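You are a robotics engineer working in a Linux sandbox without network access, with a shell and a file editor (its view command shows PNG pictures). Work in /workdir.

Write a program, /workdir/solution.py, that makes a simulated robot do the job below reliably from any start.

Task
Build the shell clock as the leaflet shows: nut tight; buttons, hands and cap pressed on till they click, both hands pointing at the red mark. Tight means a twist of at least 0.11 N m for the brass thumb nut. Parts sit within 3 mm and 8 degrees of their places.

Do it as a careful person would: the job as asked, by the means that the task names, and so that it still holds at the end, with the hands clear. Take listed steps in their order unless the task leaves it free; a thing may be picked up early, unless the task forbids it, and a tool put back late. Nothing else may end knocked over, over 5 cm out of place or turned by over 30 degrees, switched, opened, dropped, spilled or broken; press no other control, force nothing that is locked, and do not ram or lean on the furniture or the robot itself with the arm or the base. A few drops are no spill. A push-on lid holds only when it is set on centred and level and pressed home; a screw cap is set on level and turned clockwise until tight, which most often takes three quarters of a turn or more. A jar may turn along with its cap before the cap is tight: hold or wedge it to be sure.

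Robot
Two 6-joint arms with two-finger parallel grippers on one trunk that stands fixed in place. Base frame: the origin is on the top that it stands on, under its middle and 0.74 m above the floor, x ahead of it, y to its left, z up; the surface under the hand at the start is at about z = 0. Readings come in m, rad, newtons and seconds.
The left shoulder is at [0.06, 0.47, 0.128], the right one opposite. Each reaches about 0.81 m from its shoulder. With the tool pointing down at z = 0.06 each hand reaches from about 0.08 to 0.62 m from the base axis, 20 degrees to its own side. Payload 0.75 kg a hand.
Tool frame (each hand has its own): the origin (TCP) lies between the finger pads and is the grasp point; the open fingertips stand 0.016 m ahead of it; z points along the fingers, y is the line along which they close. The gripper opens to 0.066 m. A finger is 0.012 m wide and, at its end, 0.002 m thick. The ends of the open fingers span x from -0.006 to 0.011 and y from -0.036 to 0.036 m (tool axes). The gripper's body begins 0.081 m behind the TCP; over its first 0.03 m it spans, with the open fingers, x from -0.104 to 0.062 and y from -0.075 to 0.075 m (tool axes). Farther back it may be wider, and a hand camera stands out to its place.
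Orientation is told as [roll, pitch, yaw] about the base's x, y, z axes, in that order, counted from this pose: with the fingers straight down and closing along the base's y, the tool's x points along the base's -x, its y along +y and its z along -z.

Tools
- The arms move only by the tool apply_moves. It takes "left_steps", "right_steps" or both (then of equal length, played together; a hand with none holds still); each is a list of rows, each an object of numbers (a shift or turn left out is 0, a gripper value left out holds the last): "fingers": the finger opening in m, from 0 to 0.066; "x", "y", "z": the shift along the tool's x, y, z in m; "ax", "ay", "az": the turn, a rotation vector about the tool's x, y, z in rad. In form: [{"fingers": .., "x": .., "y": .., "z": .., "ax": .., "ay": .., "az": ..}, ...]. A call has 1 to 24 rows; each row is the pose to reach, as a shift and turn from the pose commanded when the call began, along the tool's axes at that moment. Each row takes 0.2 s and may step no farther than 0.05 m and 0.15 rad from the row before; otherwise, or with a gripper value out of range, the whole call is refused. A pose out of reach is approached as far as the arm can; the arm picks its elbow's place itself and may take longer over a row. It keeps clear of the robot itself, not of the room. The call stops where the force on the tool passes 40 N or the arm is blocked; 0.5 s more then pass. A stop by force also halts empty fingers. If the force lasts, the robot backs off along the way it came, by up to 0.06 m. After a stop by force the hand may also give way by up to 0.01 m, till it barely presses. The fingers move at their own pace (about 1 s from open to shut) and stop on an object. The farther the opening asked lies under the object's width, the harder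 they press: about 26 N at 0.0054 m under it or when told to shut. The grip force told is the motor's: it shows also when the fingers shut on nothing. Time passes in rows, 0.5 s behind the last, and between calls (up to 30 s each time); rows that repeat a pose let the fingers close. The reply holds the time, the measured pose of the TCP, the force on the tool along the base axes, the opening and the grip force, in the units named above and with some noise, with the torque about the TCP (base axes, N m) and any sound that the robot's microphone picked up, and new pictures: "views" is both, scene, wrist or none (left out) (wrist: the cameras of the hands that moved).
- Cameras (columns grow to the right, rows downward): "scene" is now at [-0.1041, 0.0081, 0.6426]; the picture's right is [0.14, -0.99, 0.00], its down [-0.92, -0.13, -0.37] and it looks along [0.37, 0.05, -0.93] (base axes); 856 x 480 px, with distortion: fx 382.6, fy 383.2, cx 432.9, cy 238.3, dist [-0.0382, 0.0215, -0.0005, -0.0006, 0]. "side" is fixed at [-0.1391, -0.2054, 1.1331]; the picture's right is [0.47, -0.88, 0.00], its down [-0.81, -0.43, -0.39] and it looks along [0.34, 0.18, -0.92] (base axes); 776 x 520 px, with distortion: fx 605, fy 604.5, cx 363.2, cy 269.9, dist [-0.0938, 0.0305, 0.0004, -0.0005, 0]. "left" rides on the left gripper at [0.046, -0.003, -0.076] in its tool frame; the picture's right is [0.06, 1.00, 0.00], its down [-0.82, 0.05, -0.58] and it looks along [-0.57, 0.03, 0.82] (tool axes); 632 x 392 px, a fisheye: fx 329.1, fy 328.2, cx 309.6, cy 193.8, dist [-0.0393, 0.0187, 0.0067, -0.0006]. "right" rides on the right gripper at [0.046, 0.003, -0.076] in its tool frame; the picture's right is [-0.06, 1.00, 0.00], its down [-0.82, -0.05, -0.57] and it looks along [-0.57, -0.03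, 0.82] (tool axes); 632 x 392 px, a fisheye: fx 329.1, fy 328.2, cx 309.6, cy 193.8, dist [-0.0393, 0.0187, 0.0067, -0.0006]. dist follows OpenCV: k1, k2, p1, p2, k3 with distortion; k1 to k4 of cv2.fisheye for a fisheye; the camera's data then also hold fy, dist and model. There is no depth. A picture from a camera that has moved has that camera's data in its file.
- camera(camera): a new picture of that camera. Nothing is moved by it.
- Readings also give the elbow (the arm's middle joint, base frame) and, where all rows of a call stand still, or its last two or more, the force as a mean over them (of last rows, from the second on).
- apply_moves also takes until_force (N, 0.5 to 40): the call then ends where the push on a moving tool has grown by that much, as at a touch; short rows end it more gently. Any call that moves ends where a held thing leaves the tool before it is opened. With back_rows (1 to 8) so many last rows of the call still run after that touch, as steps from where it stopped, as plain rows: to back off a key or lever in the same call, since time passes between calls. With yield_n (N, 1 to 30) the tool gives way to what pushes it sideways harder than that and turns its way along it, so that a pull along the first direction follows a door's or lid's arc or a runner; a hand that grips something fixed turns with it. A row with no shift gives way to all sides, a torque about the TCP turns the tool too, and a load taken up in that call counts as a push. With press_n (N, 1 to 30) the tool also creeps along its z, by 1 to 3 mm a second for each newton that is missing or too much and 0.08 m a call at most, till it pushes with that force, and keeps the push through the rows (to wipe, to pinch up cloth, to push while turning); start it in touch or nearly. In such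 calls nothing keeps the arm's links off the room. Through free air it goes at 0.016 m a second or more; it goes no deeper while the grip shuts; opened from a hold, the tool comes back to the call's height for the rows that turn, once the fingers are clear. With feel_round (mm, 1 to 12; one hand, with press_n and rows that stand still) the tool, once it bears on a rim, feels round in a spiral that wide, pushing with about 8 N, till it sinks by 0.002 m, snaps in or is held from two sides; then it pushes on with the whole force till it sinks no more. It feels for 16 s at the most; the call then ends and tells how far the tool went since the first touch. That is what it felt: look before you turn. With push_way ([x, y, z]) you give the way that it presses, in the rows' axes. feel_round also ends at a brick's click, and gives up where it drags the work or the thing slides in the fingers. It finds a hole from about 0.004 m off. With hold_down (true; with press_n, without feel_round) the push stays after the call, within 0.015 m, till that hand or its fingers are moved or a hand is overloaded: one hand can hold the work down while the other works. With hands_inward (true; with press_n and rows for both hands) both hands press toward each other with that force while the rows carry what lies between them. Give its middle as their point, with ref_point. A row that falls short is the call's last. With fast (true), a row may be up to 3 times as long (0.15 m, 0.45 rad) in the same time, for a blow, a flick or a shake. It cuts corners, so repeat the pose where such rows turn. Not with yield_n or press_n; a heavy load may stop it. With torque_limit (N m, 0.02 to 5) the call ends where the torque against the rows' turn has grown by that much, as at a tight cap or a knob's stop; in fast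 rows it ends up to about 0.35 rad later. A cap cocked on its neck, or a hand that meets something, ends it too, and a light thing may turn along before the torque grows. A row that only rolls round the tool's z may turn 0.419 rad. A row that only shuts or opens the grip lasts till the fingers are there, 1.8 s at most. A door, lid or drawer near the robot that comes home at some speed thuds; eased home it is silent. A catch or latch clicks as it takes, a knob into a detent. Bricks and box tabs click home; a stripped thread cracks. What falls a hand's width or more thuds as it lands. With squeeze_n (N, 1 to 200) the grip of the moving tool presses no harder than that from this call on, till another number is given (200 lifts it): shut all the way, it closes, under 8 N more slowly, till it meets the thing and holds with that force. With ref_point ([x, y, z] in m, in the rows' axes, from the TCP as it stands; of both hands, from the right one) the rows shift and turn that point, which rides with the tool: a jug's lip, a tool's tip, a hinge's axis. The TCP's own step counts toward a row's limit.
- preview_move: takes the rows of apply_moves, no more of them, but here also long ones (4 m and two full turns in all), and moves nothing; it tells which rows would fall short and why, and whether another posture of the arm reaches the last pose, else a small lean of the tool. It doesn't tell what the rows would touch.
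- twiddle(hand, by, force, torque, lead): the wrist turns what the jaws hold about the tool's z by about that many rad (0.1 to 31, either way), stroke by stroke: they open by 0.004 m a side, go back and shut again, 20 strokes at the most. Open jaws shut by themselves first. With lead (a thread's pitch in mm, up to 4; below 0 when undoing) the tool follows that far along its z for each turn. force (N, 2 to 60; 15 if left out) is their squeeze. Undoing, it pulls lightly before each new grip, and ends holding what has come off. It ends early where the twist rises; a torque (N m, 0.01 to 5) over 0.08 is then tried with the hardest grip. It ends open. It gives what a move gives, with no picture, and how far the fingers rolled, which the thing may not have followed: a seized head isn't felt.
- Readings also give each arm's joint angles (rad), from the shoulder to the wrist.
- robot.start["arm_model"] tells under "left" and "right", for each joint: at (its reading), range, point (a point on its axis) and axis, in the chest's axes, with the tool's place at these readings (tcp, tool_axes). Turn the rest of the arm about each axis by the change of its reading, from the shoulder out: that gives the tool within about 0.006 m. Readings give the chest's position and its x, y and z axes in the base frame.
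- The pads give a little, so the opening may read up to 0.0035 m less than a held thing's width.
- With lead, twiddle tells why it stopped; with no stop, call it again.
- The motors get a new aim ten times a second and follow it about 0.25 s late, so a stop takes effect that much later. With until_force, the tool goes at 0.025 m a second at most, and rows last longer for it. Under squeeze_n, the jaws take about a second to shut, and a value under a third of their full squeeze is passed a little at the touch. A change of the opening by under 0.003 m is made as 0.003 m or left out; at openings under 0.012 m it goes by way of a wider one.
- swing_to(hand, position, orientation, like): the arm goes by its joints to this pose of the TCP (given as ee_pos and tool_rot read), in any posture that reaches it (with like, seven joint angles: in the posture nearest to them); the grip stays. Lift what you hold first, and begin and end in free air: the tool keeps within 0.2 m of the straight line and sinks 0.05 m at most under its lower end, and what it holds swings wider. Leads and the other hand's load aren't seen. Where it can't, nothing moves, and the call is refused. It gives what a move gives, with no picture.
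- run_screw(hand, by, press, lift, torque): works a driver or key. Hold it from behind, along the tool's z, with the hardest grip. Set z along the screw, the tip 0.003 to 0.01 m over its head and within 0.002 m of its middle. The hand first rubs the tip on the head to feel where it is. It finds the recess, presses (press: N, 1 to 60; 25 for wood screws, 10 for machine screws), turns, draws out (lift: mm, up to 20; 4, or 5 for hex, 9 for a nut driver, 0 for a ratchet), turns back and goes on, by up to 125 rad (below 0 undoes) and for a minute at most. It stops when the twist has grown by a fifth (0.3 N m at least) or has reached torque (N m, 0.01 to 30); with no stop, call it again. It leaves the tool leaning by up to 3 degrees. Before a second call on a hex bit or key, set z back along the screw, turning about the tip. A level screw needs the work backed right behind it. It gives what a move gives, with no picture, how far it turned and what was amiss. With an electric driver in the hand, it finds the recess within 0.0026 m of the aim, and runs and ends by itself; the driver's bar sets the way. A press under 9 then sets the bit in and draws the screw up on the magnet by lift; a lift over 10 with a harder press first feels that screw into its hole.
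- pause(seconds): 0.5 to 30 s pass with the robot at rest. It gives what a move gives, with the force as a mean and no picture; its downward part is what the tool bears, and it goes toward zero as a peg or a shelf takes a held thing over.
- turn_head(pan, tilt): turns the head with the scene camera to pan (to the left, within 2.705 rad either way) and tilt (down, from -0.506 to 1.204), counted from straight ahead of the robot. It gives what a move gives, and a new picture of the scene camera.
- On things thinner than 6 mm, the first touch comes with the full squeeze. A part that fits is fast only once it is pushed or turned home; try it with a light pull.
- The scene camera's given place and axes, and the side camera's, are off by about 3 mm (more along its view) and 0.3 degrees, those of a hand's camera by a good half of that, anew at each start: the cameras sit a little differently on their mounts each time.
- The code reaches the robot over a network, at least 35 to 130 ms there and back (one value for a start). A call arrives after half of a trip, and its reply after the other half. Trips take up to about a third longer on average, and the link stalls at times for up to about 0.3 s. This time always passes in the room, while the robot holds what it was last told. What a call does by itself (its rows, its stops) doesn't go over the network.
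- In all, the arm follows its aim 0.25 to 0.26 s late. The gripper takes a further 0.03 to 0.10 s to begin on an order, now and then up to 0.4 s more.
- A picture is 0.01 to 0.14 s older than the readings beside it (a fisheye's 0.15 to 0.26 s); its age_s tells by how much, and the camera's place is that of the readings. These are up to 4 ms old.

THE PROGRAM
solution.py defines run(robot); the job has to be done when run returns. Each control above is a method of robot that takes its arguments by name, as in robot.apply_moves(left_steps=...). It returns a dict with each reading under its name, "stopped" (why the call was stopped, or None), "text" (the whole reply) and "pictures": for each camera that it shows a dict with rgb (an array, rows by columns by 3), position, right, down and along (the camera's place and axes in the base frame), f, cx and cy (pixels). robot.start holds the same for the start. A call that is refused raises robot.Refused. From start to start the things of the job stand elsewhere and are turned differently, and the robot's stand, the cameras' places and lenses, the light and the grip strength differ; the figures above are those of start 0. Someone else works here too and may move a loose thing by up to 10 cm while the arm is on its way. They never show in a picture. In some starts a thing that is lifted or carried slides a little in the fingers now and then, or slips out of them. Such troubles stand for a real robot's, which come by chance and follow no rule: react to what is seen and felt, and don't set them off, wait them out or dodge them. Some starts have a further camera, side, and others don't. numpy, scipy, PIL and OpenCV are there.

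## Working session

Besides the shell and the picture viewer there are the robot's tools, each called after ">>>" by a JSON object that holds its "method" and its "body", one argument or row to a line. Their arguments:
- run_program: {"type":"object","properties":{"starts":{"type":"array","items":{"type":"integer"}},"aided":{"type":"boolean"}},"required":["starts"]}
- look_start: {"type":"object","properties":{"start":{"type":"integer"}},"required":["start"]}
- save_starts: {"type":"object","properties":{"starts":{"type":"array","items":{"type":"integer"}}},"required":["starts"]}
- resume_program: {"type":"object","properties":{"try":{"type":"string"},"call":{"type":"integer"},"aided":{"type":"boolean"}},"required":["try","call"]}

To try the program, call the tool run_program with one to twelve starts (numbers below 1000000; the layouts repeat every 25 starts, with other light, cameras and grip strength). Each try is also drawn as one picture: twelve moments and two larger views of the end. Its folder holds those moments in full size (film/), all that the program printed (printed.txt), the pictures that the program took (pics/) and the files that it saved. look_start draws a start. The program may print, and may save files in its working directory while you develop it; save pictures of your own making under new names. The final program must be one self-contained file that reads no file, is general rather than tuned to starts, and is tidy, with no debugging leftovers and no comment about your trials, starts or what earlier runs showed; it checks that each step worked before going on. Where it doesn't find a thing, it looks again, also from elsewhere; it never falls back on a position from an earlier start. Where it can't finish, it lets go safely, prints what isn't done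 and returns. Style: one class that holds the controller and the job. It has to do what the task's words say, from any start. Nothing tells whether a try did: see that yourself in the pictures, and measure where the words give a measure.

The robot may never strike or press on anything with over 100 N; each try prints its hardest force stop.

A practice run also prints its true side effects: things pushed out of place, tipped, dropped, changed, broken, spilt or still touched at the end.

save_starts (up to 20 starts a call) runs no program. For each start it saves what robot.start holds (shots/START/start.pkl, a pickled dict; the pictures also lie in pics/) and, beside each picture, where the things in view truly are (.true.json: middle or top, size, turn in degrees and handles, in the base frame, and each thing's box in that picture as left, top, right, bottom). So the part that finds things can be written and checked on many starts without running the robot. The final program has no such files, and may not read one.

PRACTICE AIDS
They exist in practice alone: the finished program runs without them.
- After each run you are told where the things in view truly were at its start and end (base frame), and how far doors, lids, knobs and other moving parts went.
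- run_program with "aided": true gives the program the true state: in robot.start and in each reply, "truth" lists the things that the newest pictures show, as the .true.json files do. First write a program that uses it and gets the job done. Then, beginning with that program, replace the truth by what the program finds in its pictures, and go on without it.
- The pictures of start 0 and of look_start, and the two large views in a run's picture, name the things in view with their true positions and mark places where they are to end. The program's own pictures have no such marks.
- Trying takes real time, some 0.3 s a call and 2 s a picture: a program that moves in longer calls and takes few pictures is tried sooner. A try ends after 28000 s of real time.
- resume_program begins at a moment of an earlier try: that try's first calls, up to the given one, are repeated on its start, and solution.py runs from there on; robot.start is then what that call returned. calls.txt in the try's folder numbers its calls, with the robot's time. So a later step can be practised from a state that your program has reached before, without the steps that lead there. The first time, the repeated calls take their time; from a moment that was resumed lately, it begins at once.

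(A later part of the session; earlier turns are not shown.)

```bash
cd /workdir; cat src/d_top.py src/e_ctrl.py
```

```text
# ---------------------------------------------------------------- the table from above

MAP_STEP = 0.002
MAP_HEIGHT = MAT_TOP + 0.009


def top_view(view, height, face=None):
    """The picture redrawn as a map of the level plane at this height, raised where the face is."""
    x, y = np.meshgrid(np.arange(-0.08, 0.62, MAP_STEP), np.arange(-0.66, 0.66, MAP_STEP), indexing='ij')
    z = np.full(x.shape, height)
    if face is not None:
        z[np.hypot(x - face[0], y - face[1]) < FACE_RADIUS] += FACE_TOP - MAT_TOP
    pixels = project(view.lens, apply(inv(view.pose), np.dstack([x, y, z])))
    rgb, seen = sample(view.rgb, pixels), sample(view.clear, pixels) > 0.99
    return SimpleNamespace(x=x, y=y, z=z, rgb=np.float32(rgb), seen=seen,
                           edges=edge_maps(gradients(rgb), 12, 4) * seen)


def ring_scores(plan, radius):
    """For each place on the map, the share of a circle around it that lies on an edge."""
    total = 0
    for k in range(24):
        shift = -radius / MAP_STEP * np.array([np.cos(k * np.pi / 12), np.sin(k * np.pi / 12)])
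        total = total + cv2.warpAffine(plan.edges[k % 12], np.c_[np.eye(2), shift], plan.x.shape[::-1])
    return total / 24


def distances(plan, place):
    return np.hypot(plan.x - place[0], plan.y - place[1])


def find_face(view):
    """The face's x, y and the heading of its red mark, which lies opposite the painted sea."""
    plan = top_view(view, FACE_TOP)
    scores = ring_scores(plan, FACE_RADIUS)
    best = scores.argmax()
    if scores.flat[best] < 0.7:
        return None
    x, y = plan.x.flat[best], plan.y.flat[best]
    away = distances(plan, (x, y))
    blue = (plan.rgb[..., 2] - plan.rgb[..., 0]) / (plan.rgb[..., 2] + 1)
    inside = (away < PEG_CIRCLE - 0.02) & (away > 0.03) & plan.seen
    sea = np.clip(blue - np.percentile(blue[inside], 40) - 0.06, 0, 0.15) * inside
    if sea.sum() < 5:
        return None
    return np.array([x, y, np.arctan2(np.sum(sea * (y - plan.y)), np.sum(sea * (x - plan.x)))])


def find_mat(view, face):
    """The mat's lowest and highest x and y: the grey-blue patch that the face stands on."""
    plan = top_view(view, MAT_TOP)
    away = distances(plan, face)
    rgb = cv2.GaussianBlur(plan.rgb, (0, 0), 0.7) + 1
    around = (away > FACE_RADIUS + 0.01) & (away < FACE_RADIUS + 0.05) & (rgb[..., 2] > 0.85 * rgb[..., 0])
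    if not around.any():
        return None
    ratio = np.log(rgb / np.median(rgb[around], 0))
    alike = (np.ptp(ratio, axis=2) < 0.13) & (ratio.mean(2) < 0.3) & (ratio.mean(2) > -0.6)
    patches = ndimage.label(ndimage.binary_opening(alike, np.ones((5, 5))))[0]
    shares = np.bincount(patches[around], minlength=2)[1:] / around.sum()
    mat = np.isin(patches, 1 + np.flatnonzero(shares > 0.1)) | (away < FACE_RADIUS)
    rows = plan.x[mat.sum(1) > 0.45 * mat.sum(1).max(), 0]
    columns = plan.y[0, mat.sum(0) > 0.25 * mat.sum(0).max()]
    border = 0.006
    return np.array([[rows[0] - border, columns[0] - border], [rows[-1] + border, columns[-1] + border]])


def colours_at(view, points):
    """The colours of points in the base frame, and which of them are seen."""
    pixels = project(view.lens, apply(inv(view.pose), points))
    return np.float32(sample(view.rgb, pixels)), sample(view.clear, pixels) > 0.99


def find_leaflet(view, mat):
    """The y of the middle of the leaflet: the palest stretch behind the mat."""
    ys = np.arange(-0.7, 0.7, 0.005)
    rows = np.array([[(mat[1, 0] + LEAFLET_GAP + LEAFLET_LEAN * z, y, z) for y in ys] for z in np.linspace(0.01, 0.08, 8)])
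    colours, _ = colours_at(view, rows)
    paleness = ndimage.uniform_filter1d(colours.min(2).mean(0), int(LEAFLET_WIDTH / 0.005))
    return ys[np.argmax(paleness * (np.abs(ys - mat[:, 1].mean()) < 0.2))]


def colour_misses(colours, kind, grey):
    """How far each colour is from a kind's, under whatever likely light suits it best."""
    gains = np.geomspace(0.5 if kind == 'nut' else 0.7, 1.5, 12)
    lit = lab_of(gains[None, :, None] * grey * KINDS[kind].colour)
    return norm(lab_of(colours.reshape(-1, 1, 3)) - lit, axis=2).min(1).reshape(colours.shape[:-1])


def look_of(view, kind, pose, grey):
    """How far the part at this pose is from its kind's colour, and the way that its blade points."""
    part = KINDS[kind]
    if part.blade:
        rays = np.array([circle_edge(0, 0, 0.002, radius, 120)[:, :3]
                         for radius in part.blade * np.linspace(0.35, 0.75, 8)])
        colours, seen = colours_at(view, apply(pose, rays))
        misses = np.where(seen, np.minimum(colour_misses(colours, kind, grey), 50), 35).mean(0)
        misses = ndimage.gaussian_filter1d(misses, 1.5, mode='wrap')
        return 0.7 * misses.min(), misses.argmin() * 2 * np.pi / 120
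    radii = np.linspace(part.hole + 0.002 if part.hole else 0, (0.75 if part.hole else 0.5) * part.radius, 4)
    colours, seen = colours_at(view, apply(pose, np.vstack([circle_edge(0, 0, 0.8 * part.height, radius, 12)[:, :3]
                                                           for radius in radii])))
    if not seen.any():
        return np.inf, 0.0
    return float(colour_misses(colours[seen].mean(0), kind, grey)), 0.0


def find_parts(view, plan, free, wanted, grey, mistakes):
    """Match the wanted parts to the round things on the map's free places, by their size, hole and colour.

    Mistakes are kinds and places that a closer look ruled out. Round things that match no
    part are listed too, with no kind.
    """
    rings = {radius: ring_scores(plan, radius) for radius in {part.radius for part in KINDS.values()}}
    light = plan.rgb.mean(2)
    holes = np.clip(5 * (1 - ndimage.minimum_filter(light, 3) / (cv2.blur(light, (9, 9)) + 1)), 0, 1)
    things, others = [], []
    for smallest, largest in ((0.02, 0.03), (0.01, 0.02), (0, 0.01)):
        kinds = [kind for kind in wanted if smallest < KINDS[kind].radius < largest]
        scores = np.max([ring for radius, ring in rings.items() if smallest < radius < largest], 0)
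        peaks = np.argwhere((scores == ndimage.maximum_filter(scores, 9)) & (scores > 0.52) & free)
        spots = [SimpleNamespace(place=np.array([plan.x[i, j], plan.y[i, j]]), cell=(i, j)) for i, j in peaks]
        costs = np.full((len(kinds), len(spots) + len(kinds)), 4.0)
        headings = np.zeros(costs.shape)
        for row, kind in enumerate(kinds):
            part = KINDS[kind]
            for column, spot in enumerate(spots):
                pose = level(*spot.place, plan.z[spot.cell] - 0.6 * part.height)
                miss, headings[row, column] = look_of(view, kind, pose, grey)
                costs[row, column] = (miss / 10 + 4 * (1 - rings[part.radius][spot.cell])
                                      + (not part.blade) * abs(holes[spot.cell] - (part.hole > 0))
                                      + sum(other == kind and norm(place - spot.place) < 0.012
                                            for other, place in mistakes))
        for row, column in zip(*linear_sum_assignment(costs)):
            if column < len(spots):
                radius = KINDS[kinds[row]].radius
                things.append(SimpleNamespace(kind=kinds[row], place=spots[column].place, radius=radius,
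                                              heading=headings[row, column], doubt=costs[row, column]))
                free &= distances(plan, spots[column].place) > radius + 0.004
        others += [(spot, 0.8 * largest) for spot in spots if scores[spot.cell] > 0.75]
    return things + [SimpleNamespace(kind=None, place=spot.place, radius=radius, heading=0.0, doubt=np.inf)
                     for spot, radius in others if free[spot.cell]]


# ---------------------------------------------------------------- room for the gripper

def gripper_points(opening):
    """Points on the outside of the fingers, the gripper's body and its camera, in the tool's frame."""
    sections = ((16, -1.3, 8.7, 2.5), (11, -2, 10, 4), (6, -3, 11, 5.6), (0, -4, 12, 7.5), (-8, -6, 14, 10),
                (-20, -8, 17, 14), (-36, -11, 21, 19), (-37, -15, 25, 45))
    fingers = [(x, side * (500 * opening + y), z) for z, back, front, thickness in sections
               for x in (back, front) for y in (0, thickness) for side in (-1, 1)]
    body = [(x, y, -81) for x in (-104, -60, -20, 20, 62) for y in (-75, -37, 0, 37, 75)]
    return np.array(fingers + body + [(62, 0, -68)]) / 1000


def cylinders_of(kind, pose):
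    """Upright cylinders (x, y, radius, top) that cover a part."""
    part = KINDS[kind or 'cockle']
    top = apply(pose, (0, 0, part.height))[2] + part.radius * np.sin(slant_of(pose))
    blade = [(*apply(pose, (along, 0, 0.004)), 0.005) for along in np.arange(0.01, part.blade, 0.008)]
    return [(*apply(pose, (0, 0, part.wall / 2))[:2], part.radius, top)] + [(x, y, r, z) for x, y, z, r in blade]


def wide_for(kind):
    return min(2 * (KINDS[kind].radius + FINGER_ROOM), FULL_OPENING)


def likeliest_hole(misses):
    """Where to try next, from the place that was seen, after touches at these offsets found no hole."""
    steps = np.arange(-14, 15) * 0.00025
    places = np.dstack(np.meshgrid(steps, steps))
    chance = (1 + (norm(places, axis=2) / 0.001) ** 2) ** -2
    for miss in misses:
        chance *= 1 - 0.85 * np.exp(-(norm(places - miss, axis=2) / 0.0006) ** 2)
    return places.reshape(-1, 2)[ndimage.gaussian_filter(chance, 2, mode='constant').argmax()]


def cheapest(options):
    return min((option for option in options if option is not None), key=lambda option: option.cost, default=None)


def beyond(box, points):
    """How far points lie outside a box of lowest and highest x and y; negative inside it."""
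    return np.maximum(box[0] - points[..., :2], points[..., :2] - box[1]).max(-1)


class ClockBuilder:
    """Drives the robot through the leaflet's steps."""

    def __init__(self, robot):
        self.robot = robot
        self.readings = dict(robot.start)
        self.arms = [self.describe_arm('left', 0), self.describe_arm('right', 6)]
        # The filter's state: six joint offsets for each arm, then the face's x, y and heading.
        self.state = np.zeros(15)
        self.spread = spread_of([0.02] * 12, [1.0] * 3)
        self.head_shift = np.zeros(3)
        self.mat = None
        self.leaflet = None
        self.home = None
        self.face_sighted = False
        self.things = []
        self.mistakes = []
        self.failures = []
        self.placed = []
        self.sounds = ''
        self.shifts = 0

    def describe_arm(self, name, first_offset):
        model, chest = self.readings['arm_model'][name], np.array(self.readings['chest position'])
        points, axes = np.array(model['point'])[JOINTS] + chest, np.array(model['axis'])[JOINTS]
        tool = frame_of_axes(model['tcp'] + chest, model['tool_axes'])
        return SimpleNamespace(
            name=name, points=points, axes=axes / norm(axes, axis=1, keepdims=True), tool=tool,
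            angles=np.array(model['at'])[JOINTS], limits=np.array(model['range'])[JOINTS].T,
            shoulder=points[1], hand_length=norm(tool[:3, 3] - points[4]),
            length=norm(points[2] - points[1]) + norm(points[4] - points[2]),
            offsets=slice(first_offset, first_offset + 6), aim=None, lag=np.zeros(6), seen_from=None,
            mount=inv(self.read_pose(name)) @ camera_frame(self.readings['pictures'][name]),
            frictions=[], calibrated=False, studied=False, held=None, parked=False, anchored=False)

    # ------------------------------------------------------------ readings

    def call(self, control, **arguments):
        reply = getattr(self.robot, control)(**arguments)
        self.readings.update(reply)
        self.sounds += ''.join(line for line in reply['text'].splitlines() if line.startswith('heard'))
        return reply

    def read_pose(self, name):
        return tool_frame(self.readings[name + '_ee_pos'], self.readings[name + '_tool_rot'])

    def read_angles(self, arm):
        rough = np.array(self.readings[arm.name + '_joint angles'])[JOINTS]
        exact = inverse(arm, self.read_pose(arm.name), rough)
        return rough if exact is None else exact

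    def true_angles(self, arm):
        return self.read_angles(arm) + self.state[arm.offsets]

    def tool(self, arm):
        """Where the tool truly is, as far as the filter knows."""
        return forward(arm, self.true_angles(arm))[0]

    def opening(self, arm):
        return self.readings[arm.name + '_opening']

    def face(self):
        return level(*self.state[12:14], FACE_TOP, self.state[14])

    # ------------------------------------------------------------ motion

    def aim_for(self, arm, angles, force=0.0):
        """The joint command that brings the arm to these true angles, pushing down with a force."""
        lift = forward(arm, angles)[1][2]
        return angles - self.state[arm.offsets] + arm.lag + lift * (SAG - force / STIFFNESS)

    def move(self, arm, aims, fingers=None, **options):
        """Run through joint commands, a row or more for each; False if the robot stopped on the way."""
        arm.parked = False
        path = [(arm.aim, forward(arm, arm.aim)[0])]
        for aim in aims:
            start, count = path[-1], 1
            while True:
                leg = [(step, forward(arm, step)[0]) for step in np.linspace(start[0], aim, count + 1)]
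                steps = np.array([twist(inv(a[1]) @ b[1]) for a, b in zip(leg, leg[1:])])
                excess = max(norm(steps[:, :3], axis=1).max() / 0.045, norm(steps[:, 3:], axis=1).max() / 0.14)
                if excess <= 1:
                    break
                count = max(count + 1, int(count * excess))
            path += leg[1:]
        for first in range(0, len(path) - 1, 20):
            rows = [dict(zip(('x', 'y', 'z', 'ax', 'ay', 'az'), map(float, twist(inv(path[first][1]) @ pose))))
                    for _, pose in path[first + 1:first + 21]]
            if fingers is not None:
                rows[0]['fingers'] = float(np.clip(fingers, 0, FULL_OPENING))
            reply = self.call('apply_moves', **{arm.name + '_steps': rows}, **options)
            if 'out of reach' in reply['text']:
                self.anchor(arm)
                return False
            if reply['stopped'] or 'press_n' in options:
                arm.aim, arm.anchored = self.read_angles(arm), False
                return not reply['stopped']
            arm.aim = path[first + len(rows)][0]
        return True

    def anchor(self, arm):
        """Command the pose that the arm has, so that the command is known again."""
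        for _ in range(3):
            position, orientation, angles = (list(self.readings[arm.name + reading])
                                             for reading in ('_ee_pos', '_tool_rot', '_joint angles'))
            arm.aim = self.read_angles(arm)
            try:
                self.call('swing_to', hand=arm.name, position=position, orientation=orientation, like=angles)
            except self.robot.Refused:
                self.call('apply_moves', **{arm.name + '_steps': [{'z': -0.02}, {'z': -0.04}]})
            else:
                arm.anchored = True
                return

    def solve(self, arm, pose, slack=0.003):
        """The true joint angles for a pose, or None if it is out of reach."""
        angles = inverse(arm, pose)
        if angles is None:
            return None
        read = angles - self.state[arm.offsets]
        stretch = arm.length * np.cos(max(read[2] - 0.03 - ELBOW_OFFSET, 0) / 2)
        within = np.all(read > arm.limits[0] + 0.06) and np.all(read < arm.limits[1] - 0.06)
        return angles if within and stretch < arm.length - slack else None

    def overhead(self, arm, angles):
        """A posture at cruising height over this one, drawn in as far as reach and the leaflet demand."""
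        pose = forward(arm, angles)[0]
        pose = raised(pose, max(0, CRUISE - pose[2, 3]))
        inward = np.r_[arm.shoulder[:2] - pose[:2, 3], 0]
        for distance in np.arange(0, 0.2, 0.01):
            drawn = frame(inward / norm(inward) * distance) @ pose
            if self.stretch(arm, drawn) < arm.length - 0.006 and self.leaflet_gap(drawn, self.opening(arm)) > 0.01:
                found = inverse(arm, drawn, angles)
                if found is not None:
                    return found
        return angles

    def travel(self, arm, pose, fingers=None):
        """Go up, across at cruising height and down to a pose."""
        start, goal = self.true_angles(arm), self.solve(arm, pose)
        if goal is None:
            return False
        way = [goal]
        if norm(twist(inv(self.tool(arm)) @ pose) * (1, 1, 1, 0.1, 0.1, 0.1)) > 0.03:
            first, last = self.overhead(arm, start), self.overhead(arm, goal)
            count = 2 + int(np.abs(last - first)[:3].max() / 0.35)
            way = [self.overhead(arm, angles) for angles in np.linspace(first, last, count)] + way
        return self.move(arm, [self.aim_for(arm, angles) for angles in way + [goal]], fingers)

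    def park(self, arm):
        if not arm.parked:
            self.travel(arm, frame(np.array(PARK) * (1, np.sign(arm.shoulder[1]), 1)) @ DOWN)
            if not arm.anchored:
                self.anchor(arm)
            arm.parked = True

    def line(self, arm, pose, heights, force=0.0):
        """Joint commands for a pose raised by each of the heights."""
        angles, aims = self.true_angles(arm), []
        for height in heights:
            found = inverse(arm, raised(pose, height), angles)
            angles = angles if found is None else found
            aims.append(self.aim_for(arm, angles, force))
        return aims

    def rise(self, arm, height):
        return self.move(arm, self.line(arm, self.tool(arm), height * np.array([0.15, 0.5, 1, 1, 1])))

    def descend(self, arm, pose, run_up=RUN_UP):
        """Come straight down to a pose.

        A fading shake at the top frees the joints from their friction, so that each descent
        ends like the last one and its miss can be learnt.
        """
        if inverse(arm, pose, self.true_angles(arm)) is None:
            return False
        descent = self.line(arm, pose, run_up * np.array([1, 0.75, 0.5, 0.3, 0.15, 0.05, 0, 0]))
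        shake = [descent[0] + SHAKE * size * (-1) ** i for i, size in enumerate(np.linspace(2, 0.7, 6))]
        return self.move(arm, descent[:1] + shake + descent)

    def learn_lag(self, arm, pose, share):
        """Take a share of the tool's miss of a pose into the next commands."""
        angles = self.true_angles(arm)
        goal = inverse(arm, pose, angles)
        if goal is not None:
            arm.lag = np.clip(arm.lag + share * (goal - angles), -0.03, 0.03)

    def miss_of(self, arm, pose):
        return apply(self.tool(arm), PAD) - apply(pose, PAD)

    def align(self, arm, pose, tolerance, tries=5):
        """Come down to a pose in free air, again and again till the fingertips' miss is small.

        False if the pose is out of reach or something is in the way.
        """
        for attempt in range(tries):
            if not self.descend(arm, pose) or self.push_of(arm) > TOUCH + 3:
                return False
            miss = self.miss_of(arm, pose)
            if norm(miss[:2]) < tolerance * (1 + attempt / 5) and abs(miss[2]) < 0.001 + 2 * tolerance:
                break
            self.learn_lag(arm, pose, 1 / (1.2 + attempt / 2))
        return True

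    def push_of(self, arm):
        return self.readings[arm.name + '_contact_force'][2]

    def sink(self, arm, pose, floor, force=TOUCH):
        """Lower the tool in small steps till it is only so high over a pose; False if it bears on something first."""
        height = (forward(arm, arm.aim)[0] - forward(arm, self.line(arm, pose, [0])[0])[0])[2, 3]
        while self.miss_of(arm, pose)[2] > floor:
            if self.push_of(arm) > force or height < floor - 0.012:
                return False
            stride = np.clip((self.miss_of(arm, pose)[2] - floor) / 2, 0.0015, 0.003)
            height -= stride
            if not self.move(arm, self.line(arm, pose, [height + stride / 2, height])):
                return False
        return True

    def grip(self, arm, opening, **options):
        return self.move(arm, [arm.aim], opening, **options)

    # ------------------------------------------------------------ seeing

    def view_of(self, arm):
        """A new picture of a hand's camera."""
        picture = self.call('camera', camera=arm.name)['pictures'][arm.name]
        if not arm.calibrated:
            self.calibrate_mount(arm, picture)
        return make_view(picture, self.tool(arm) @ arm.mount, finger_mask(picture, arm.mount, self.opening(arm)))

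    def calibrate_mount(self, arm, picture):
        """Find from the fingers' outline where the camera sits on the hand."""
        view = make_view(picture, None, np.ones(picture['rgb'].shape[:2], np.float32))
        outline = finger_outline(self.opening(arm))
        found = fit(view, lambda eye: outline, inv(arm.mount), spread_of([0.002] * 3, [0.0005] * 3))
        if found.score > 0.75:
            arm.mount, arm.calibrated = inv(found.pose), True

    def grey_in(self, view):
        """The mat's colour in a view, or None if too little of it shows."""
        x, y = np.meshgrid(*[np.arange(low + 0.02, high - 0.02, 0.01) for low, high in self.mat.T])
        bare = np.hypot(x - self.state[12], y - self.state[13]) > FACE_RADIUS + 0.03
        colours, seen = colours_at(view, np.c_[x[bare], y[bare], np.full(bare.sum(), MAT_TOP)])
        return np.median(colours[seen], 0) if seen.sum() > 30 else None

    def reset_face(self, face):
        self.state[12:] = face
        self.spread[12:, :] = self.spread[:, 12:] = 0
        self.spread[12:, 12:] = spread_of(0.005, 0.005, 0.05)

    def disturb_face(self, shift):
        self.spread[12:, 12:] += spread_of(shift, shift, 8 * shift)

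    def survey(self):
        """Look at the whole table from the head, with both arms out of the way."""
        for arm in self.arms:
            self.park(arm)
        picture = self.call('camera', camera='scene')['pictures']['scene']
        view = make_view(picture, frame(self.head_shift) @ camera_frame(picture),
                         np.ones(picture['rgb'].shape[:2], np.float32))
        face = find_face(view)
        if face is None:
            return False
        if self.mat is None:
            self.mat = find_mat(view, face)
            if self.mat is None:
                return False
            self.leaflet, self.home = find_leaflet(view, self.mat), face[:2]
        error = self.state[12:14] - face[:2]
        if norm(error) > 0.018 or abs(wrap(face[2] - self.state[14])) > 0.2:
            self.reset_face(face)
        elif self.face_sighted:
            for position in (self.head_shift[:2], view.pose[:2, 3], self.mat, self.home):
                position += 0.7 * error
        self.face_sighted = False
        self.things = self.parts_in(view, self.grey_in(view))
        return True

    def parts_in(self, view, grey):
        """The loose parts in a head picture: before the leaflet, off the robot, on the face or beside it."""
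        eye, foot, face = view.pose[:3, 3], self.mat[1, 0] + LEAFLET_GAP, self.state[12:14]
        plan = top_view(view, MAP_HEIGHT, face)
        crossing = eye[1] + (plan.y - eye[1]) * (foot - eye[0]) / np.maximum(plan.x - eye[0], 0.01)
        free = plan.seen & (plan.x > -0.03) & (distances(plan, (0, 0)) > 0.05)
        free &= (plan.x < self.mat[1, 0] - 0.003) | (np.abs(crossing - self.leaflet) > LEAFLET_WIDTH / 2)
        for arm in self.arms:
            free &= distances(plan, arm.shoulder) > 0.1
        image = eye[:2] + (face - eye[:2]) * (eye[2] - MAP_HEIGHT) / (eye[2] - FACE_TOP)
        free &= (distances(plan, face) < FACE_RADIUS - 0.008) | (
            (distances(plan, face) > FACE_RADIUS + 0.002) & (distances(plan, image) > FACE_RADIUS))
        for step in self.placed:
            free &= distances(plan, self.seat(step)[:2, 3]) > (0.018 if step[1] else 0.025)

        wanted = [step[0] for step in STEPS if step not in self.placed]
        things = find_parts(view, plan, free, wanted, grey, self.mistakes)
        for thing in things:
            part, floor = KINDS[thing.kind or 'cockle'], self.support(thing.place)
            if beyond(self.mat, thing.place) < part.radius + 0.006:
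                floor = max(floor, MAT_TOP)
            drawn, foot = MAP_HEIGHT + max(0, floor - MAT_TOP), floor + part.stand
            place = eye[:2] + (thing.place - eye[:2]) * (eye[2] - foot - 0.6 * part.height) / (eye[2] - drawn)
            thing.pose, thing.lean, thing.on_face = level(*place, foot, thing.heading), None, floor == FACE_TOP
        return things

    def expect(self, arm, target):
        """A target's pose in a hand camera's frame, and how a step in it follows from the filter's state."""
        read = self.read_angles(arm)

        def seen(state):
            return inv(forward(arm, read + state[arm.offsets])[0] @ arm.mount) @ target(state)

        if arm.seen_from is not None:
            drift = 0.0003 + 0.004 * min(norm((read - arm.seen_from) * (1, 1, 1, 1, 1, 0.3)), 1)
            self.spread[arm.offsets, arm.offsets] += drift ** 2 * np.eye(6)
        arm.seen_from = read
        expected = seen(self.state)
        slopes = np.array([twist(inv(expected) @ seen(self.state + 1e-5 * unit)) / 1e-5 for unit in np.eye(15)]).T
        return expected, slopes

    def sight_face(self, arm, view):
        """Fit the face in a hand's picture and update the filter with it."""
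        expected, slopes = self.expect(arm, lambda state: level(*state[12:14], FACE_TOP, state[14]))
        noise = spread_of([0.0002] * 3, [0.001] * 3)
        for shift in (0.0005, 0.008):
            self.disturb_face(shift)
            spread = slopes @ self.spread @ slopes.T + noise
            found = fit(view, partial(face_outline, self.placed), expected, spread)
            if found.score > 0.6:
                gain = self.spread @ slopes.T @ inv(spread)
                self.state += gain @ found.step
                self.spread -= gain @ (spread - found.spread) @ gain.T
                self.spread = (self.spread + self.spread.T) / 2
                view.pose, self.face_sighted = self.tool(arm) @ arm.mount, True
                return True
        return False
```

```bash
cd /workdir; cat src/f_plan.py
```

```text
    def sight_thing(self, view, thing, shift):
        """Fit a loose part in a hand's picture, within about so much of where it is thought to be.

        A leaning part is given a level pose about its middle, and the turn at which it leans.
        """
        part, place = KINDS[thing.kind], thing.pose[:2, 3]
        at_edge = abs(beyond(self.mat, place)) < max(part.radius, part.blade) + 0.008
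        crowded = any(norm(other.pose[:2, 3] - place) < other.radius + part.radius
                      for other in self.things if other is not thing)
        floors = {MAT_TOP: partial(beyond, self.mat), 0.0: lambda at: part.radius - beyond(self.mat, at)}
        if thing.on_face:
            floors = {FACE_TOP: lambda at: 0}
        else:
            floors = {floor + stand: off for floor, off in floors.items() for stand in (0, part.stand)
                      if at_edge or off(place) < 0}
        pose = fit_loose(view, thing.kind, thing.pose, floors, at_edge or crowded or thing.on_face, shift)
        if pose is None or not self.looks_right(view, thing.kind, pose):
            return False
        heading, middle = heading_of((pose if part.blade else thing.pose)[:3, 0]), frame((0, 0, part.wall / 2))
        thing.lean = np.degrees(heading_of(pose[:3, 2]) - heading) if slant_of(pose) > 0.14 else None
        thing.pose = level(*(pose @ middle)[:3, 3], heading) @ inv(middle)
        return True

    def looks_right(self, view, kind, pose):
        """Whether a button's shell has the colour of its kind rather than another's."""
        grey = self.grey_in(view)
        if kind not in BUTTONS or grey is None:
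            return True
        misses = {other: look_of(view, other, pose, grey)[0] for other in BUTTONS}
        return misses[kind] < min(misses.values()) + 5

    def sight_held(self, arm, view):
        """Fit the held part in its hand's picture; False if it is gone."""
        held = arm.held
        if not self.holds(arm):
            return False
        axes = np.kron(np.eye(2), held.gripped[:3, :3].T)
        for slip in (1, 4):
            spread = spread_of(0.0012 * slip, 0.001, 0.0012 * slip, 0.01, 0.015 * slip ** 2, 0.01)
            spread = axes @ spread @ axes.T + spread_of([0] * 5, 0.04 * slip)
            turns = (0, -0.25, 0.25, -0.5, 0.5) if slip > 1 and KINDS[held.kind].blade else (0,)
            found = best_of(fit(view, partial(part_outline, held.kind),
                                inv(arm.mount) @ held.gripped @ level(0, 0, 0, turn), spread) for turn in turns)
            if found.score > 0.6:
                held.pose = arm.mount @ found.pose
                held.gripped = held.gripped if slip == 1 else held.pose
                return True
        return False

    def sight_both(self, arm):
        """Find the held part and the face in one picture."""
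        view = self.view_of(arm)
        if not self.sight_held(arm, view):
            return False
        part, pose = KINDS[arm.held.kind], inv(arm.mount) @ arm.held.pose
        rims = [circle_edge(0, 0, z, part.radius, 24)[:, :3] for z in (0, part.wall)]
        view = without(view, apply(pose, np.vstack(rims + [[0, 0, part.height]])))
        if part.blade:
            view = without(view, apply(pose, [(x, y, 0) for x in (0, part.blade) for y in (-0.005, 0.005)]))
        return self.sight_face(arm, view)

    def look_at(self, arm, place, turn=0.0):
        """A hand camera's view of a place from well above."""
        way = place[:2] - arm.shoulder[:2]
        place = arm.shoulder[:2] + way * min(1, 0.5 / norm(way))
        pose = level(*place, 0.16, heading_of(way) + turn) @ DOWN
        return self.view_of(arm) if self.travel(arm, pose, FULL_OPENING) else None

    def study_face(self, arm):
        """Learn an arm's joint offsets from two views of the face."""
        views = (self.look_at(arm, self.state[12:14], turn) for turn in (-0.5, 0.5))
        arm.studied = all(view is not None and self.sight_face(arm, view) for view in views)

    # ------------------------------------------------------------ planning

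    def support(self, place):
        """The height of what a thing at this place rests on."""
        if norm(place[:2] - self.state[12:14]) < FACE_RADIUS:
            return FACE_TOP
        return MAT_TOP if beyond(self.mat, place) < 0 else 0.0

    def seat(self, step):
        """The pose in which a step's part is to end."""
        kind, hour = step
        return self.face() @ level(*(peg_place(hour) if hour else (0, 0)), KINDS[kind].seat)

    def posts(self):
        return [MAST] + [(*arm.shoulder[:2], 0.098, 0.25) for arm in self.arms]

    def obstacles(self, but=None):
        """The robot's own posts and everything that stands on the table or the face, as upright cylinders."""
        cylinders = self.posts() + [(*self.state[12:14], 0.003, FACE_TOP + SPINDLE_HEIGHT)]
        for step in STEPS:
            if step in self.placed:
                cylinders += cylinders_of(step[0], self.seat(step))
            elif step[1]:
                cylinders.append((*self.seat(step)[:2, 3], PEG_RADIUS, FACE_TOP + PEG_HEIGHT))
        for thing in self.things:
            if thing is not but:
                cylinders += cylinders_of(thing.kind, thing.pose)
        return np.array(cylinders)

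    def stretch(self, arm, pose):
        return norm(apply(pose, (0, 0, -arm.hand_length)) - arm.shoulder)

    def leaflet_gap(self, pose, opening):
        if self.leaflet is None:
            return np.inf
        x, y, z = apply(pose, gripper_points(opening)).T
        ahead = (self.mat[1, 0] + LEAFLET_GAP + LEAFLET_LEAN * z - x) / np.hypot(1, LEAFLET_LEAN)
        return np.max([ahead, np.abs(y - self.leaflet) - LEAFLET_WIDTH / 2, z - 0.29], 0).min()

    def clearance(self, pose, opening, cylinders):
        """How far the gripper stays from everything, where just over a floor counts as far."""
        points = apply(pose, gripper_points(opening))
        gaps = norm(points[:, None, :2] - cylinders[:, :2], axis=2) - cylinders[:, 2]
        gaps = [np.maximum(gaps, 3 * (points[:, None, 2] - cylinders[:, 3])).min()]
        for aside, top in ((-np.inf, 0), (beyond(self.mat, points), MAT_TOP),
                           (norm(points[:, :2] - self.state[12:14], axis=1) - FACE_RADIUS, FACE_TOP)):
            gaps.append(np.maximum(aside, 0.012 + 3 * (points[:, 2] - top)).min())
        return min(*gaps, self.leaflet_gap(pose, opening) - 0.005)

    def stance(self, arm, pose, hold, turn, cylinders, opening, rise):
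        """The tool's pose for a hold on a part that is turned so about its axis, with its cost, or None."""
        tool = pose @ frame(turn=(0, 0, np.radians(turn))) @ hold
        stretch = self.stretch(arm, raised(tool, rise))
        if stretch > arm.length - 0.014:
            return None
        gap = self.clearance(tool, opening, cylinders)
        angles = self.solve(arm, tool) if gap > -0.003 else None
        if angles is None or abs(angles[5]) > 2.9:
            return None
        cost = (300 * max(0, 0.008 - gap) + 0.1 * abs(angles[5]) + abs(angles[3])
                + 20 * max(0, stretch - arm.length + 0.03)
                + 2 * sum(norm(failed[:3, 3] - tool[:3, 3]) < 0.015 and norm(failed[:3, :3] - tool[:3, :3]) < 0.6
                          for failed in self.failures))
        return SimpleNamespace(cost=cost, arm=arm, tool=tool, turn=turn)

    def carry(self, arm, thing, start, goal, rise, tilts, passing=False):
        """The cheapest way for an arm to bring a thing from one pose to another, or None.

        A clock hand is gripped along its blade, unless it is only passed on to a free spot;
        a leaning part is gripped along the line that it leans about.
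        """
        part, cylinders, best = KINDS[thing.kind], self.obstacles(but=thing), None
        lean = thing.lean if passing else None
        turns = NARROW_TURNS + lean if lean is not None else NARROW_TURNS if part.blade and not passing else ALL_TURNS
        lowest = part.tips if start[2, 3] > self.support(start[:2, 3]) + 0.004 else max(part.tips, 0.0005)

        def stance(pose, tilt, turn, height):
            across = part.blade and lean is None and abs(np.sin(np.radians(turn))) > 0.55
            hold = grasp(thing.kind, tilt, lowest + (0.0015 if across else 0))
            return self.stance(arm, pose, hold, turn, cylinders, wide_for(thing.kind), height)

        for tilt in tilts:
            if best is not None and best.cost < 3 * abs(tilt):
                continue
            takes = [stance(start, tilt, turn, LOOK) for turn in turns]
            if not any(takes):
                continue
            if part.blade:
                pairs = [(take, stance(goal, tilt, take.turn, rise)) for take in takes if take]
            else:
                pairs = [(cheapest(takes), cheapest(stance(goal, tilt, turn, rise) for turn in ALL_TURNS))]
            for take, put in pairs:
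                if put:
                    askew = abs(np.sin(np.radians(take.turn - (lean or 0)))) if part.blade or lean is not None else 0
                    best = cheapest([best, SimpleNamespace(
                        cost=take.cost + put.cost + 3 * abs(tilt) + askew, arm=arm, thing=thing,
                        tool=take.tool, hold=inv(start) @ take.tool, spot=None)])
        return best

    def free_spots(self, thing):
        """Level poses at which a thing could be left for the other hand, the likeliest first."""
        part, cylinders = KINDS[thing.kind], self.obstacles(but=thing)
        cylinders = np.vstack([cylinders, (*self.state[12:14], FACE_RADIUS + 0.005, FACE_TOP), (0, 0, 0.09, 0)])
        spots = []
        for x, y, heading in product(np.arange(0.04, self.mat[1, 0] - 0.04, 0.02), np.arange(-0.3, 0.31, 0.02),
                                     np.arange(8) * np.pi / 4 if part.blade else [0]):
            pose = level(x, y, self.support(np.array([x, y])), heading)
            body = np.array(cylinders_of(thing.kind, pose))
            gaps = norm(body[:, None, :2] - cylinders[:, :2], axis=2) - body[:, None, 2] - cylinders[:, 2]
            edge = beyond(self.mat, body) * np.sign(beyond(self.mat, body[0])) - body[:, 2]
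            if gaps.min() > 0.015 and edge.min() > 0.012:
                spots.append(pose)
        return sorted(spots, key=lambda pose: max(norm(pose[:2, 3] - arm.shoulder[:2]) for arm in self.arms) - 5 * pose[2, 3])

    def plan(self, step, things, arms):
        """Which of the things to take next, with which of the arms and how; spot tells where it is left on the way."""
        goal, entry = self.seat(step), self.entry(step) + 0.01
        for tilts in (EASY_TILTS, np.r_[EASY_TILTS, HARD_TILTS]):
            last_tilts = [0] if step[0] == 'nut' else tilts
            routes = [self.carry(arm, thing, thing.pose, goal, entry, last_tilts)
                      for arm in arms for thing in things if thing.lean is None]
            for thing in things if not any(route and route.cost < 2.5 for route in routes) else []:
                for spot in self.free_spots(thing)[:36:4]:
                    last = cheapest(self.carry(arm, thing, spot, goal, entry, last_tilts) for arm in self.arms)
                    first = last and cheapest(self.carry(arm, thing, thing.pose, spot, 0.02, tilts, True) for arm in arms)
                    if first:
                        first.spot, first.cost = spot, first.cost + last.cost + 2
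                        routes.append(first)
            if any(routes):
                return min(filter(None, routes), key=lambda route: route.cost + route.thing.doubt)
        return None
```

```bash
cd /workdir; cat src/g_job.py | head -420
```

```text
    # ------------------------------------------------------------ picking and putting down

    def inspect(self, route):
        """Look at a thing from just above; False if it is not what or where it was thought to be."""
        arm, thing = route.arm, route.thing
        if not (self.travel(arm, raised(route.tool, LOOK), wide_for(thing.kind))
                and self.align(arm, raised(route.tool, LOOK), 0.004)):
            self.failures.append(route.tool)
            return False
        if self.sight_thing(self.view_of(arm), thing, 0.004):
            return True
        self.mistakes.append((thing.kind, thing.place))
        self.failures.append(route.tool)
        return False

    def reach_down(self, arm, goal):
        """Bring the open fingers down around something; False if they do not get there."""
        if not self.align(arm, raised(goal, 0.003), 0.001, 3):
            return False
        self.sink(arm, goal, 0.0005)
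        return norm(self.miss_of(arm, goal)) < 0.004

    def close_on(self, arm, kind, pose):
        """Grip a part that is at this pose; False, with the fingers open again, if they find none."""
        gripped = inv(self.tool(arm)) @ pose
        gripped[1, 3] = 0
        self.grip(arm, 0)
        arm.held = SimpleNamespace(kind=kind, gripped=gripped, pose=gripped)
        if not self.holds(arm):
            self.let_go(arm, LOOK)
        return arm.held is not None

    def pick(self, route):
        """Look once more at a thing from close by, grip it and lift it."""
        arm, thing = route.arm, route.thing
        if not (self.travel(arm, raised(route.tool, 0.03)) and self.align(arm, raised(route.tool, 0.009), 0.0015)
                and self.sight_thing(self.view_of(arm), thing, 0.0015)):
            return False
        if not (self.reach_down(arm, thing.pose @ route.hold) and self.close_on(arm, thing.kind, thing.pose)):
            return False
        self.rise(arm, 0.03)
        self.things = [other for other in self.things if other is not thing]
        return self.holds(arm)

    def holds(self, arm):
        return abs(self.opening(arm) - 2 * KINDS[arm.held.kind].radius + 0.0015) < 0.0045

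    def stance_for_held(self, arm, goal, rise):
        held, cylinders = arm.held, self.obstacles()
        return cheapest(self.stance(arm, goal, inv(held.pose), turn, cylinders, wide_for(held.kind), rise)
                        for turn in ([0] if KINDS[held.kind].blade else ALL_TURNS))

    def let_go(self, arm, height):
        """Open the fingers a little and lift them clear."""
        self.grip(arm, self.opening(arm) + 0.009)
        arm.held = None
        self.rise(arm, height)

    def set_down(self, arm, spot):
        """Leave the held part at a free spot."""
        stance = self.stance_for_held(arm, spot, 0.02)
        if stance is None or not self.travel(arm, raised(stance.tool, 0.02)):
            return False
        self.align(arm, raised(stance.tool, 0.006), 0.002)
        self.sink(arm, stance.tool, 0)
        self.let_go(arm, 0.03)
        return True

    def put_away(self, arm):
        """Leave the held part somewhere free, or open the fingers if it has gone from them."""
        if self.holds(arm):
            self.rise(arm, 0.05)
            any(self.set_down(arm, spot) for spot in self.free_spots(arm.held)[:60] if self.holds(arm))
        if arm.held:
            self.let_go(arm, LOOK)

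    # ------------------------------------------------------------ mounting

    def entry(self, step):
        """How high over its seat a part has to be to clear its peg or the spindle."""
        kind, hour = step
        return PEG_HEIGHT if hour else SPINDLE_HEIGHT - KINDS[kind].seat

    def goal_for(self, arm, step, turn):
        """The tool's pose at which the held part, turned so about its axis, is on its seat."""
        return self.seat(step) @ frame(turn=(0, 0, np.radians(turn))) @ inv(arm.held.pose)

    def is_near(self, arm, step, stance):
        """Whether a stance still suits, after the face or the held part may have moved."""
        return norm(twist(inv(stance.tool) @ self.goal_for(arm, step, stance.turn)) * (1, 1, 1, 0.1, 0.1, 0.1)) < 0.012

    def mount(self, arm, step):
        """Put the held part on its peg or on the spindle and let it go there."""
        for _ in range(3):
            stance = self.stance_for_held(arm, self.seat(step), self.entry(step) + 0.01)
            if stance is None:
                return False
            over = self.overhead(arm, inverse(arm, raised(stance.tool, self.entry(step) + 0.01)))
            if not self.travel(arm, forward(arm, over)[0]) or not self.sight_both(arm):
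                return False
            goal = self.insert(arm, step, stance)
            if goal is not None:
                self.finish(arm, step, goal)
                return True
            if self.is_near(arm, step, stance):
                break
        return False

    def insert(self, arm, step, stance):
        """Feel for the peg with light touches; the tool's pose at the seat once the hole has taken it, or None."""
        part = KINDS[step[0]]
        ledge, hover = part.ledge - part.seat, self.entry(step) + 0.005
        run_up = max(RUN_UP, hover - ledge)
        if not (self.is_near(arm, step, stance)
                and self.align(arm, raised(self.goal_for(arm, step, stance.turn), hover), 0.0007)):
            return None
        misses, self.sounds = [], ''
        while len(misses) < 12 and self.sight_both(arm) and self.is_near(arm, step, stance):
            goal = self.goal_for(arm, step, stance.turn)
            aim = frame((*likeliest_hole(misses), 0)) @ goal
            if not self.descend(arm, raised(aim, ledge - 0.0005), run_up):
                return None
            short = self.miss_of(arm, aim)[2] - ledge + 0.0005
            sunk = self.sink(arm, aim, 0.0042 if part.blade else ledge - 0.0028)
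            miss = self.miss_of(arm, goal)
            if sunk and norm(miss[:2]) < 0.005:
                return aim
            misses.append(miss[:2])
            self.learn_lag(arm, raised(aim, miss[2] - short), 0.6)
            self.rise(arm, max(0.01, ledge + run_up - miss[2]))
        return None

    def finish(self, arm, step, goal):
        """Bring a part that is on its peg down, push it home or start its thread, and let it go."""
        loose = KINDS[step[0]].stand > 0
        self.sink(arm, goal, 0.002 if loose else 0.0007, TOUCH + 3)
        if step[0] == 'nut':
            self.screw(arm, goal, self.stroke_left(arm), 3)
        elif not loose:
            self.push_home(arm, goal, 18)
        self.let_go(arm, max(LOOK, self.entry(step) + 0.015 - self.miss_of(arm, goal)[2]))
        self.placed.append(step)
        self.disturb_face(0.002)

    def clicked(self):
        return self.sounds.rfind('snap') > self.sounds.rfind('pop')

    def push_home(self, arm, goal, limit):
        """Push down harder and harder till the part clicks or the force is at its limit, then ease off."""
        for force in np.arange(9, limit + 12, 4):
            if self.clicked() or self.push_of(arm) > limit or not self.move(arm, self.line(arm, goal, [0] * 3, force)):
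                break
        self.move(arm, self.line(arm, goal, [0] * 2, 5))

    def locate(self, arm, step):
        """The step from its seat at which a hand's picture shows a part; None if it is not on its peg."""
        view = self.view_of(arm)
        if not self.sight_face(arm, view):
            return None
        kind, seat, grey = step[0], self.seat(step), self.grey_in(view)
        turn = wrap(look_of(view, kind, seat, grey)[1]) if KINDS[kind].blade and grey is not None else 0
        fits = [fit(view, partial(part_outline, kind), inv(view.pose) @ seat @ level(0, 0, height, turn),
                    spread_of(0.0007, 0.0007, 0.002, 0.03, 0.03, 0.06))
                for height in np.arange(0, KINDS[kind].ledge - KINDS[kind].seat + 0.002, 0.005)]
        best = best_of(fits)
        offset = twist(inv(seat) @ view.pose @ best.pose) if best.score > 0.5 else None
        return offset if offset is not None and norm(offset[:2]) < 0.004 and offset[2] > -0.004 else None

    def visit(self, step):
        """Bring a hand over a part that is on the face; its arm, or None."""
        kind, cylinders = step[0], self.obstacles()
        for tilt in [0] if kind == 'nut' else np.r_[EASY_TILTS, HARD_TILTS]:
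            stance = cheapest(self.stance(arm, self.seat(step), grasp(kind, tilt, KINDS[kind].tips), turn,
                                          cylinders, wide_for(kind), LOOK)
                              for arm in self.arms for turn in (NARROW_TURNS if KINDS[kind].blade else ALL_TURNS))
            if stance is not None:
                self.failures.append(stance.tool)
                return stance.arm if self.travel(stance.arm, raised(stance.tool, LOOK), wide_for(kind)) else None
        self.shift_face()
        return None

    def fasten(self, arm, step):
        """Check a part that was let go on its peg, and press or screw it home if need be; True once it is."""
        part, offset = KINDS[step[0]], self.locate(arm, step)
        if step[0] == 'nut' and offset is not None:
            return self.tighten(arm, step)
        if part.stand and offset is not None and offset[2] < 0.003:
            return True
        if offset is not None and not self.clicked():
            self.press_top(arm, step, offset[2])
        if not self.clicked():
            return False
        if part.blade and offset is not None and abs(offset[5]) > 0.06:
            self.turn_hand(arm, step, offset[5])
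            offset = self.locate(arm, step)
        return not part.blade or (offset is not None and abs(offset[5]) < 0.08)

    def turn_hand(self, arm, step, error):
        """Grip a clock hand that points so far past the red mark by its hub, and turn it back."""
        kind, seat, cylinders = step[0], self.seat(step), self.obstacles()
        pose, opening = seat @ level(0, 0, 0, error), wide_for(kind)
        for tilt in EASY_TILTS:
            hold = grasp(kind, tilt, 0.003)
            stance = cheapest(self.stance(arm, pose, hold, turn, cylinders, opening, LOOK) for turn in ALL_TURNS
                              if self.stance(arm, seat, hold, turn, cylinders, opening, LOOK))
            if stance is not None:
                if (self.travel(arm, raised(stance.tool, LOOK), opening) and self.reach_down(arm, stance.tool)
                        and self.close_on(arm, kind, pose)):
                    self.screw(arm, stance.tool, error, 0)
                    self.let_go(arm, LOOK)
                return

    def press_top(self, arm, step, height):
        """Press with the fingertips on a part that is so high over its seat."""
        part, tool = KINDS[step[0]], self.tool(arm)
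        self.grip(arm, 2 * part.hole + 0.002 if part.hole else 0)
        goal = frame(apply(self.seat(step), (0, 0, part.height)) - apply(tool, PAD)) @ tool
        if self.align(arm, raised(goal, max(height, 0) + 0.008), 0.001):
            self.sink(arm, goal, -0.003)
            if not part.stand:
                self.push_home(arm, goal, 30)
        self.rise(arm, LOOK)

    # ------------------------------------------------------------ the nut

    def stroke_left(self, arm):
        """How far the wrist can still turn clockwise."""
        return STROKE - np.sign(arm.axes[0, 2]) * self.true_angles(arm)[5]

    def twist_on(self, arm):
        return self.readings[arm.name + '_wrist_torque'][2]

    def screw(self, arm, goal, angle, force, **options):
        """Turn the tool clockwise about the spindle, at its present height and pushing down."""
        angles, aims = self.true_angles(arm), []
        axis = frame(self.face()[:3, 3])
        done = wrap(heading_of(goal[:3, 0]) - heading_of(self.tool(arm)[:3, 0]))
        start = raised(goal, self.tool(arm)[2, 3] - goal[2, 3])
        for turn in np.linspace(0, angle, 2 + int(abs(angle) / 0.13))[1:]:
            found = inverse(arm, axis @ frame(turn=(0, 0, -done - turn)) @ inv(axis) @ start, angles)
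            angles = angles if found is None else found
            aims.append(self.aim_for(arm, angles, force))
        return self.move(arm, aims + aims[-1:], **options)

    def regrip_nut(self, arm, step):
        """Turn the wrist back and grip the nut just above the sand dollar; the tool's pose there, or None."""
        def goal():
            place = self.seat(step)[:3, 3]
            return level(*place, heading_of(place - arm.shoulder) + STROKE) @ grasp('nut', 0, 0.0045)

        angles = self.solve(arm, raised(goal(), 0.025))
        if (angles is not None and self.move(arm, [self.aim_for(arm, angles)] * 3, wide_for('nut'))
                and self.sight_face(arm, self.view_of(arm)) and self.reach_down(arm, goal())
                and self.close_on(arm, 'nut', self.seat(step))):
            return goal()
        return None

    def tighten(self, arm, step):
        """Run the nut down stroke by stroke, then pull it tight; True once it has borne the twist on its seat."""
        for _ in range(16):
            goal = self.regrip_nut(arm, step)
            if goal is None:
                return False
            free = self.screw(arm, goal, self.stroke_left(arm) - 0.5, 0, torque_limit=0.08) and self.twist_on(arm) < 0.2
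            if free:
                arm.frictions.append(self.twist_on(arm))
            tight = not free and self.pull_tight(arm, goal)
            self.let_go(arm, 0.025)
            self.disturb_face(0.002)
            if tight:
                offset = self.locate(arm, step)
                return offset is not None and offset[2] < 0.003
        return False

    def pull_tight(self, arm, goal):
        """Turn on in small steps, pushing the face onto the mat, till the twist is high enough twice running.

        The twist counts only while the fingertips are clear of the sand dollar.
        """
        friction, twists = np.median(arm.frictions + [0.1]), [0]
        while self.holds(arm) and self.miss_of(arm, goal)[2] > -0.0032:
            if min(twists[-2:]) > NUT_TWIST:
                return True
            if self.stroke_left(arm) < 0 or len(twists) > 8:
                break
            self.screw(arm, goal, 0.06, 7)
            twists.append(self.twist_on(arm) - friction)
        return False

    # ------------------------------------------------------------ moving the face

    def face_spots(self):
        """Places on the mat where the face would cover nothing: near its first place if it has left that."""
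        here = self.state[12:14]
        cylinders = np.array([MAST] + [body for thing in self.things if not thing.on_face
                                       for body in cylinders_of(thing.kind, thing.pose)])
        places = self.home + 0.01 * np.array(list(product(range(-15, 16), repeat=2)))
        gaps = (norm(places[:, None] - cylinders[:, :2], axis=2) - cylinders[:, 2]).min(1) - FACE_RADIUS
        moves = norm(places - here, axis=1)
        costs = norm(places - self.home, axis=1) if norm(here - self.home) > 0.03 else -moves
        costs += 5 * np.maximum(0, 0.02 - gaps)
        good = (gaps > 0) & (moves > 0.025) & (beyond(self.mat, places) < -0.1)
        return places[good][costs[good].argsort()]

    def shift_face(self):
        """Lift the face by its spindle to another place, for what it may hide or keep out of reach."""
        self.shifts += 1
        if self.shifts > 5:
            return False
        stack = max([0.019] + [KINDS[kind].seat + KINDS[kind].height for kind, hour in self.placed if not hour])
        cylinders, posts = self.obstacles(), np.array(self.posts())
        for place, tilt in product(self.face_spots()[:40:5], EASY_TILTS):
            shift, hold = np.r_[place - self.state[12:14], 0], grasp('cap', tilt, 0.0015)
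            start = raised(self.face(), stack)
            stance = cheapest(self.stance(arm, start, hold, turn, cylinders, 0.024, 0.04)
                              for arm, turn in product(self.arms, ALL_TURNS)
                              if self.stance(arm, frame(shift) @ start, hold, turn, posts, 0.024, 0.04))
            if stance is not None:
                return self.carry_face(stance.arm, inv(self.face()) @ stance.tool, shift)
        return False

    def carry_face(self, arm, hold, shift):
        if not (self.travel(arm, raised(self.face() @ hold, 0.04), 0.024) and self.sight_face(arm, self.view_of(arm))):
            return False
        start = self.face() @ hold
        self.align(arm, raised(start, 0.01), 0.0015)
        self.sink(arm, start, 0.001)
        self.grip(arm, 0)
        if self.opening(arm) < 0.001:
            self.let_go(arm, 0.05)
            return False
        self.rise(arm, 0.028)
        shares = np.linspace(0, 1, 3 + int(norm(shift) / 0.01))
        self.move(arm, [self.line(arm, frame(shift * share) @ start, [0.028])[0] for share in shares])
        self.sink(arm, frame(shift) @ start, -0.001)
        self.grip(arm, 0.024)
        self.rise(arm, 0.05)
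        self.state[12:14] += shift[:2]
        self.disturb_face(0.005)
        return self.sight_face(arm, self.view_of(arm))

    # ------------------------------------------------------------ the job

    def covered(self, thing):
        return any(np.hypot(x - self.state[12], y - self.state[13]) < FACE_RADIUS + radius and top < FACE_TOP
                   for x, y, radius, top in cylinders_of(thing.kind, thing.pose))

    def fetch(self, step):
        """Bring a step's part onto its peg, or one leg of the way; the arm once the part is on, or None."""
        things = [thing for thing in self.things if thing.kind == step[0] and not self.covered(thing)]
        route = self.plan(step, things, self.arms)
        if route is None:
            self.shift_face()
            return None
        if not self.inspect(route):
            return None
        route = self.plan(step, [route.thing], [route.arm]) or route
        arm = route.arm
        if not self.pick(route):
            self.failures.append(route.tool)
        elif route.spot is not None:
            self.set_down(arm, route.spot)
        elif self.mount(arm, step):
            return arm
        else:
            self.failures.append(self.tool(arm))
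        if arm.held:
            self.put_away(arm)
        return None

    def try_step(self, step):
        """One go at a step; True once its part is on and fast."""
        if not self.survey():
            return False
        for arm in self.arms:
            if not arm.studied:
                self.study_face(arm)
                if not self.survey():
                    return False
        if step not in self.placed:
            arm = self.fetch(step)
        else:
            arm = self.visit(step)
            if arm is not None and not self.clicked() and self.locate(arm, step) is None:
                self.placed.remove(step)
                return False
        return arm is not None and self.fasten(arm, step)

    def build(self):
        for arm in self.arms:
            self.anchor(arm)
        self.call('turn_head', pan=0.0, tilt=1.15)
        steps = list(STEPS)
        while steps and any(self.try_step(steps[0]) for _ in range(10)):
            steps.pop(0)
        for arm in self.arms:
            self.park(arm)
        for kind, hour in steps:
            print('Not done:', kind, f'at {hour}' if hour else '')


def run(robot):
    ClockBuilder(robot).build()
```

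```bash
cd /workdir; cat src/g_job.py | tail -n +421
```

```text
(no output)
```

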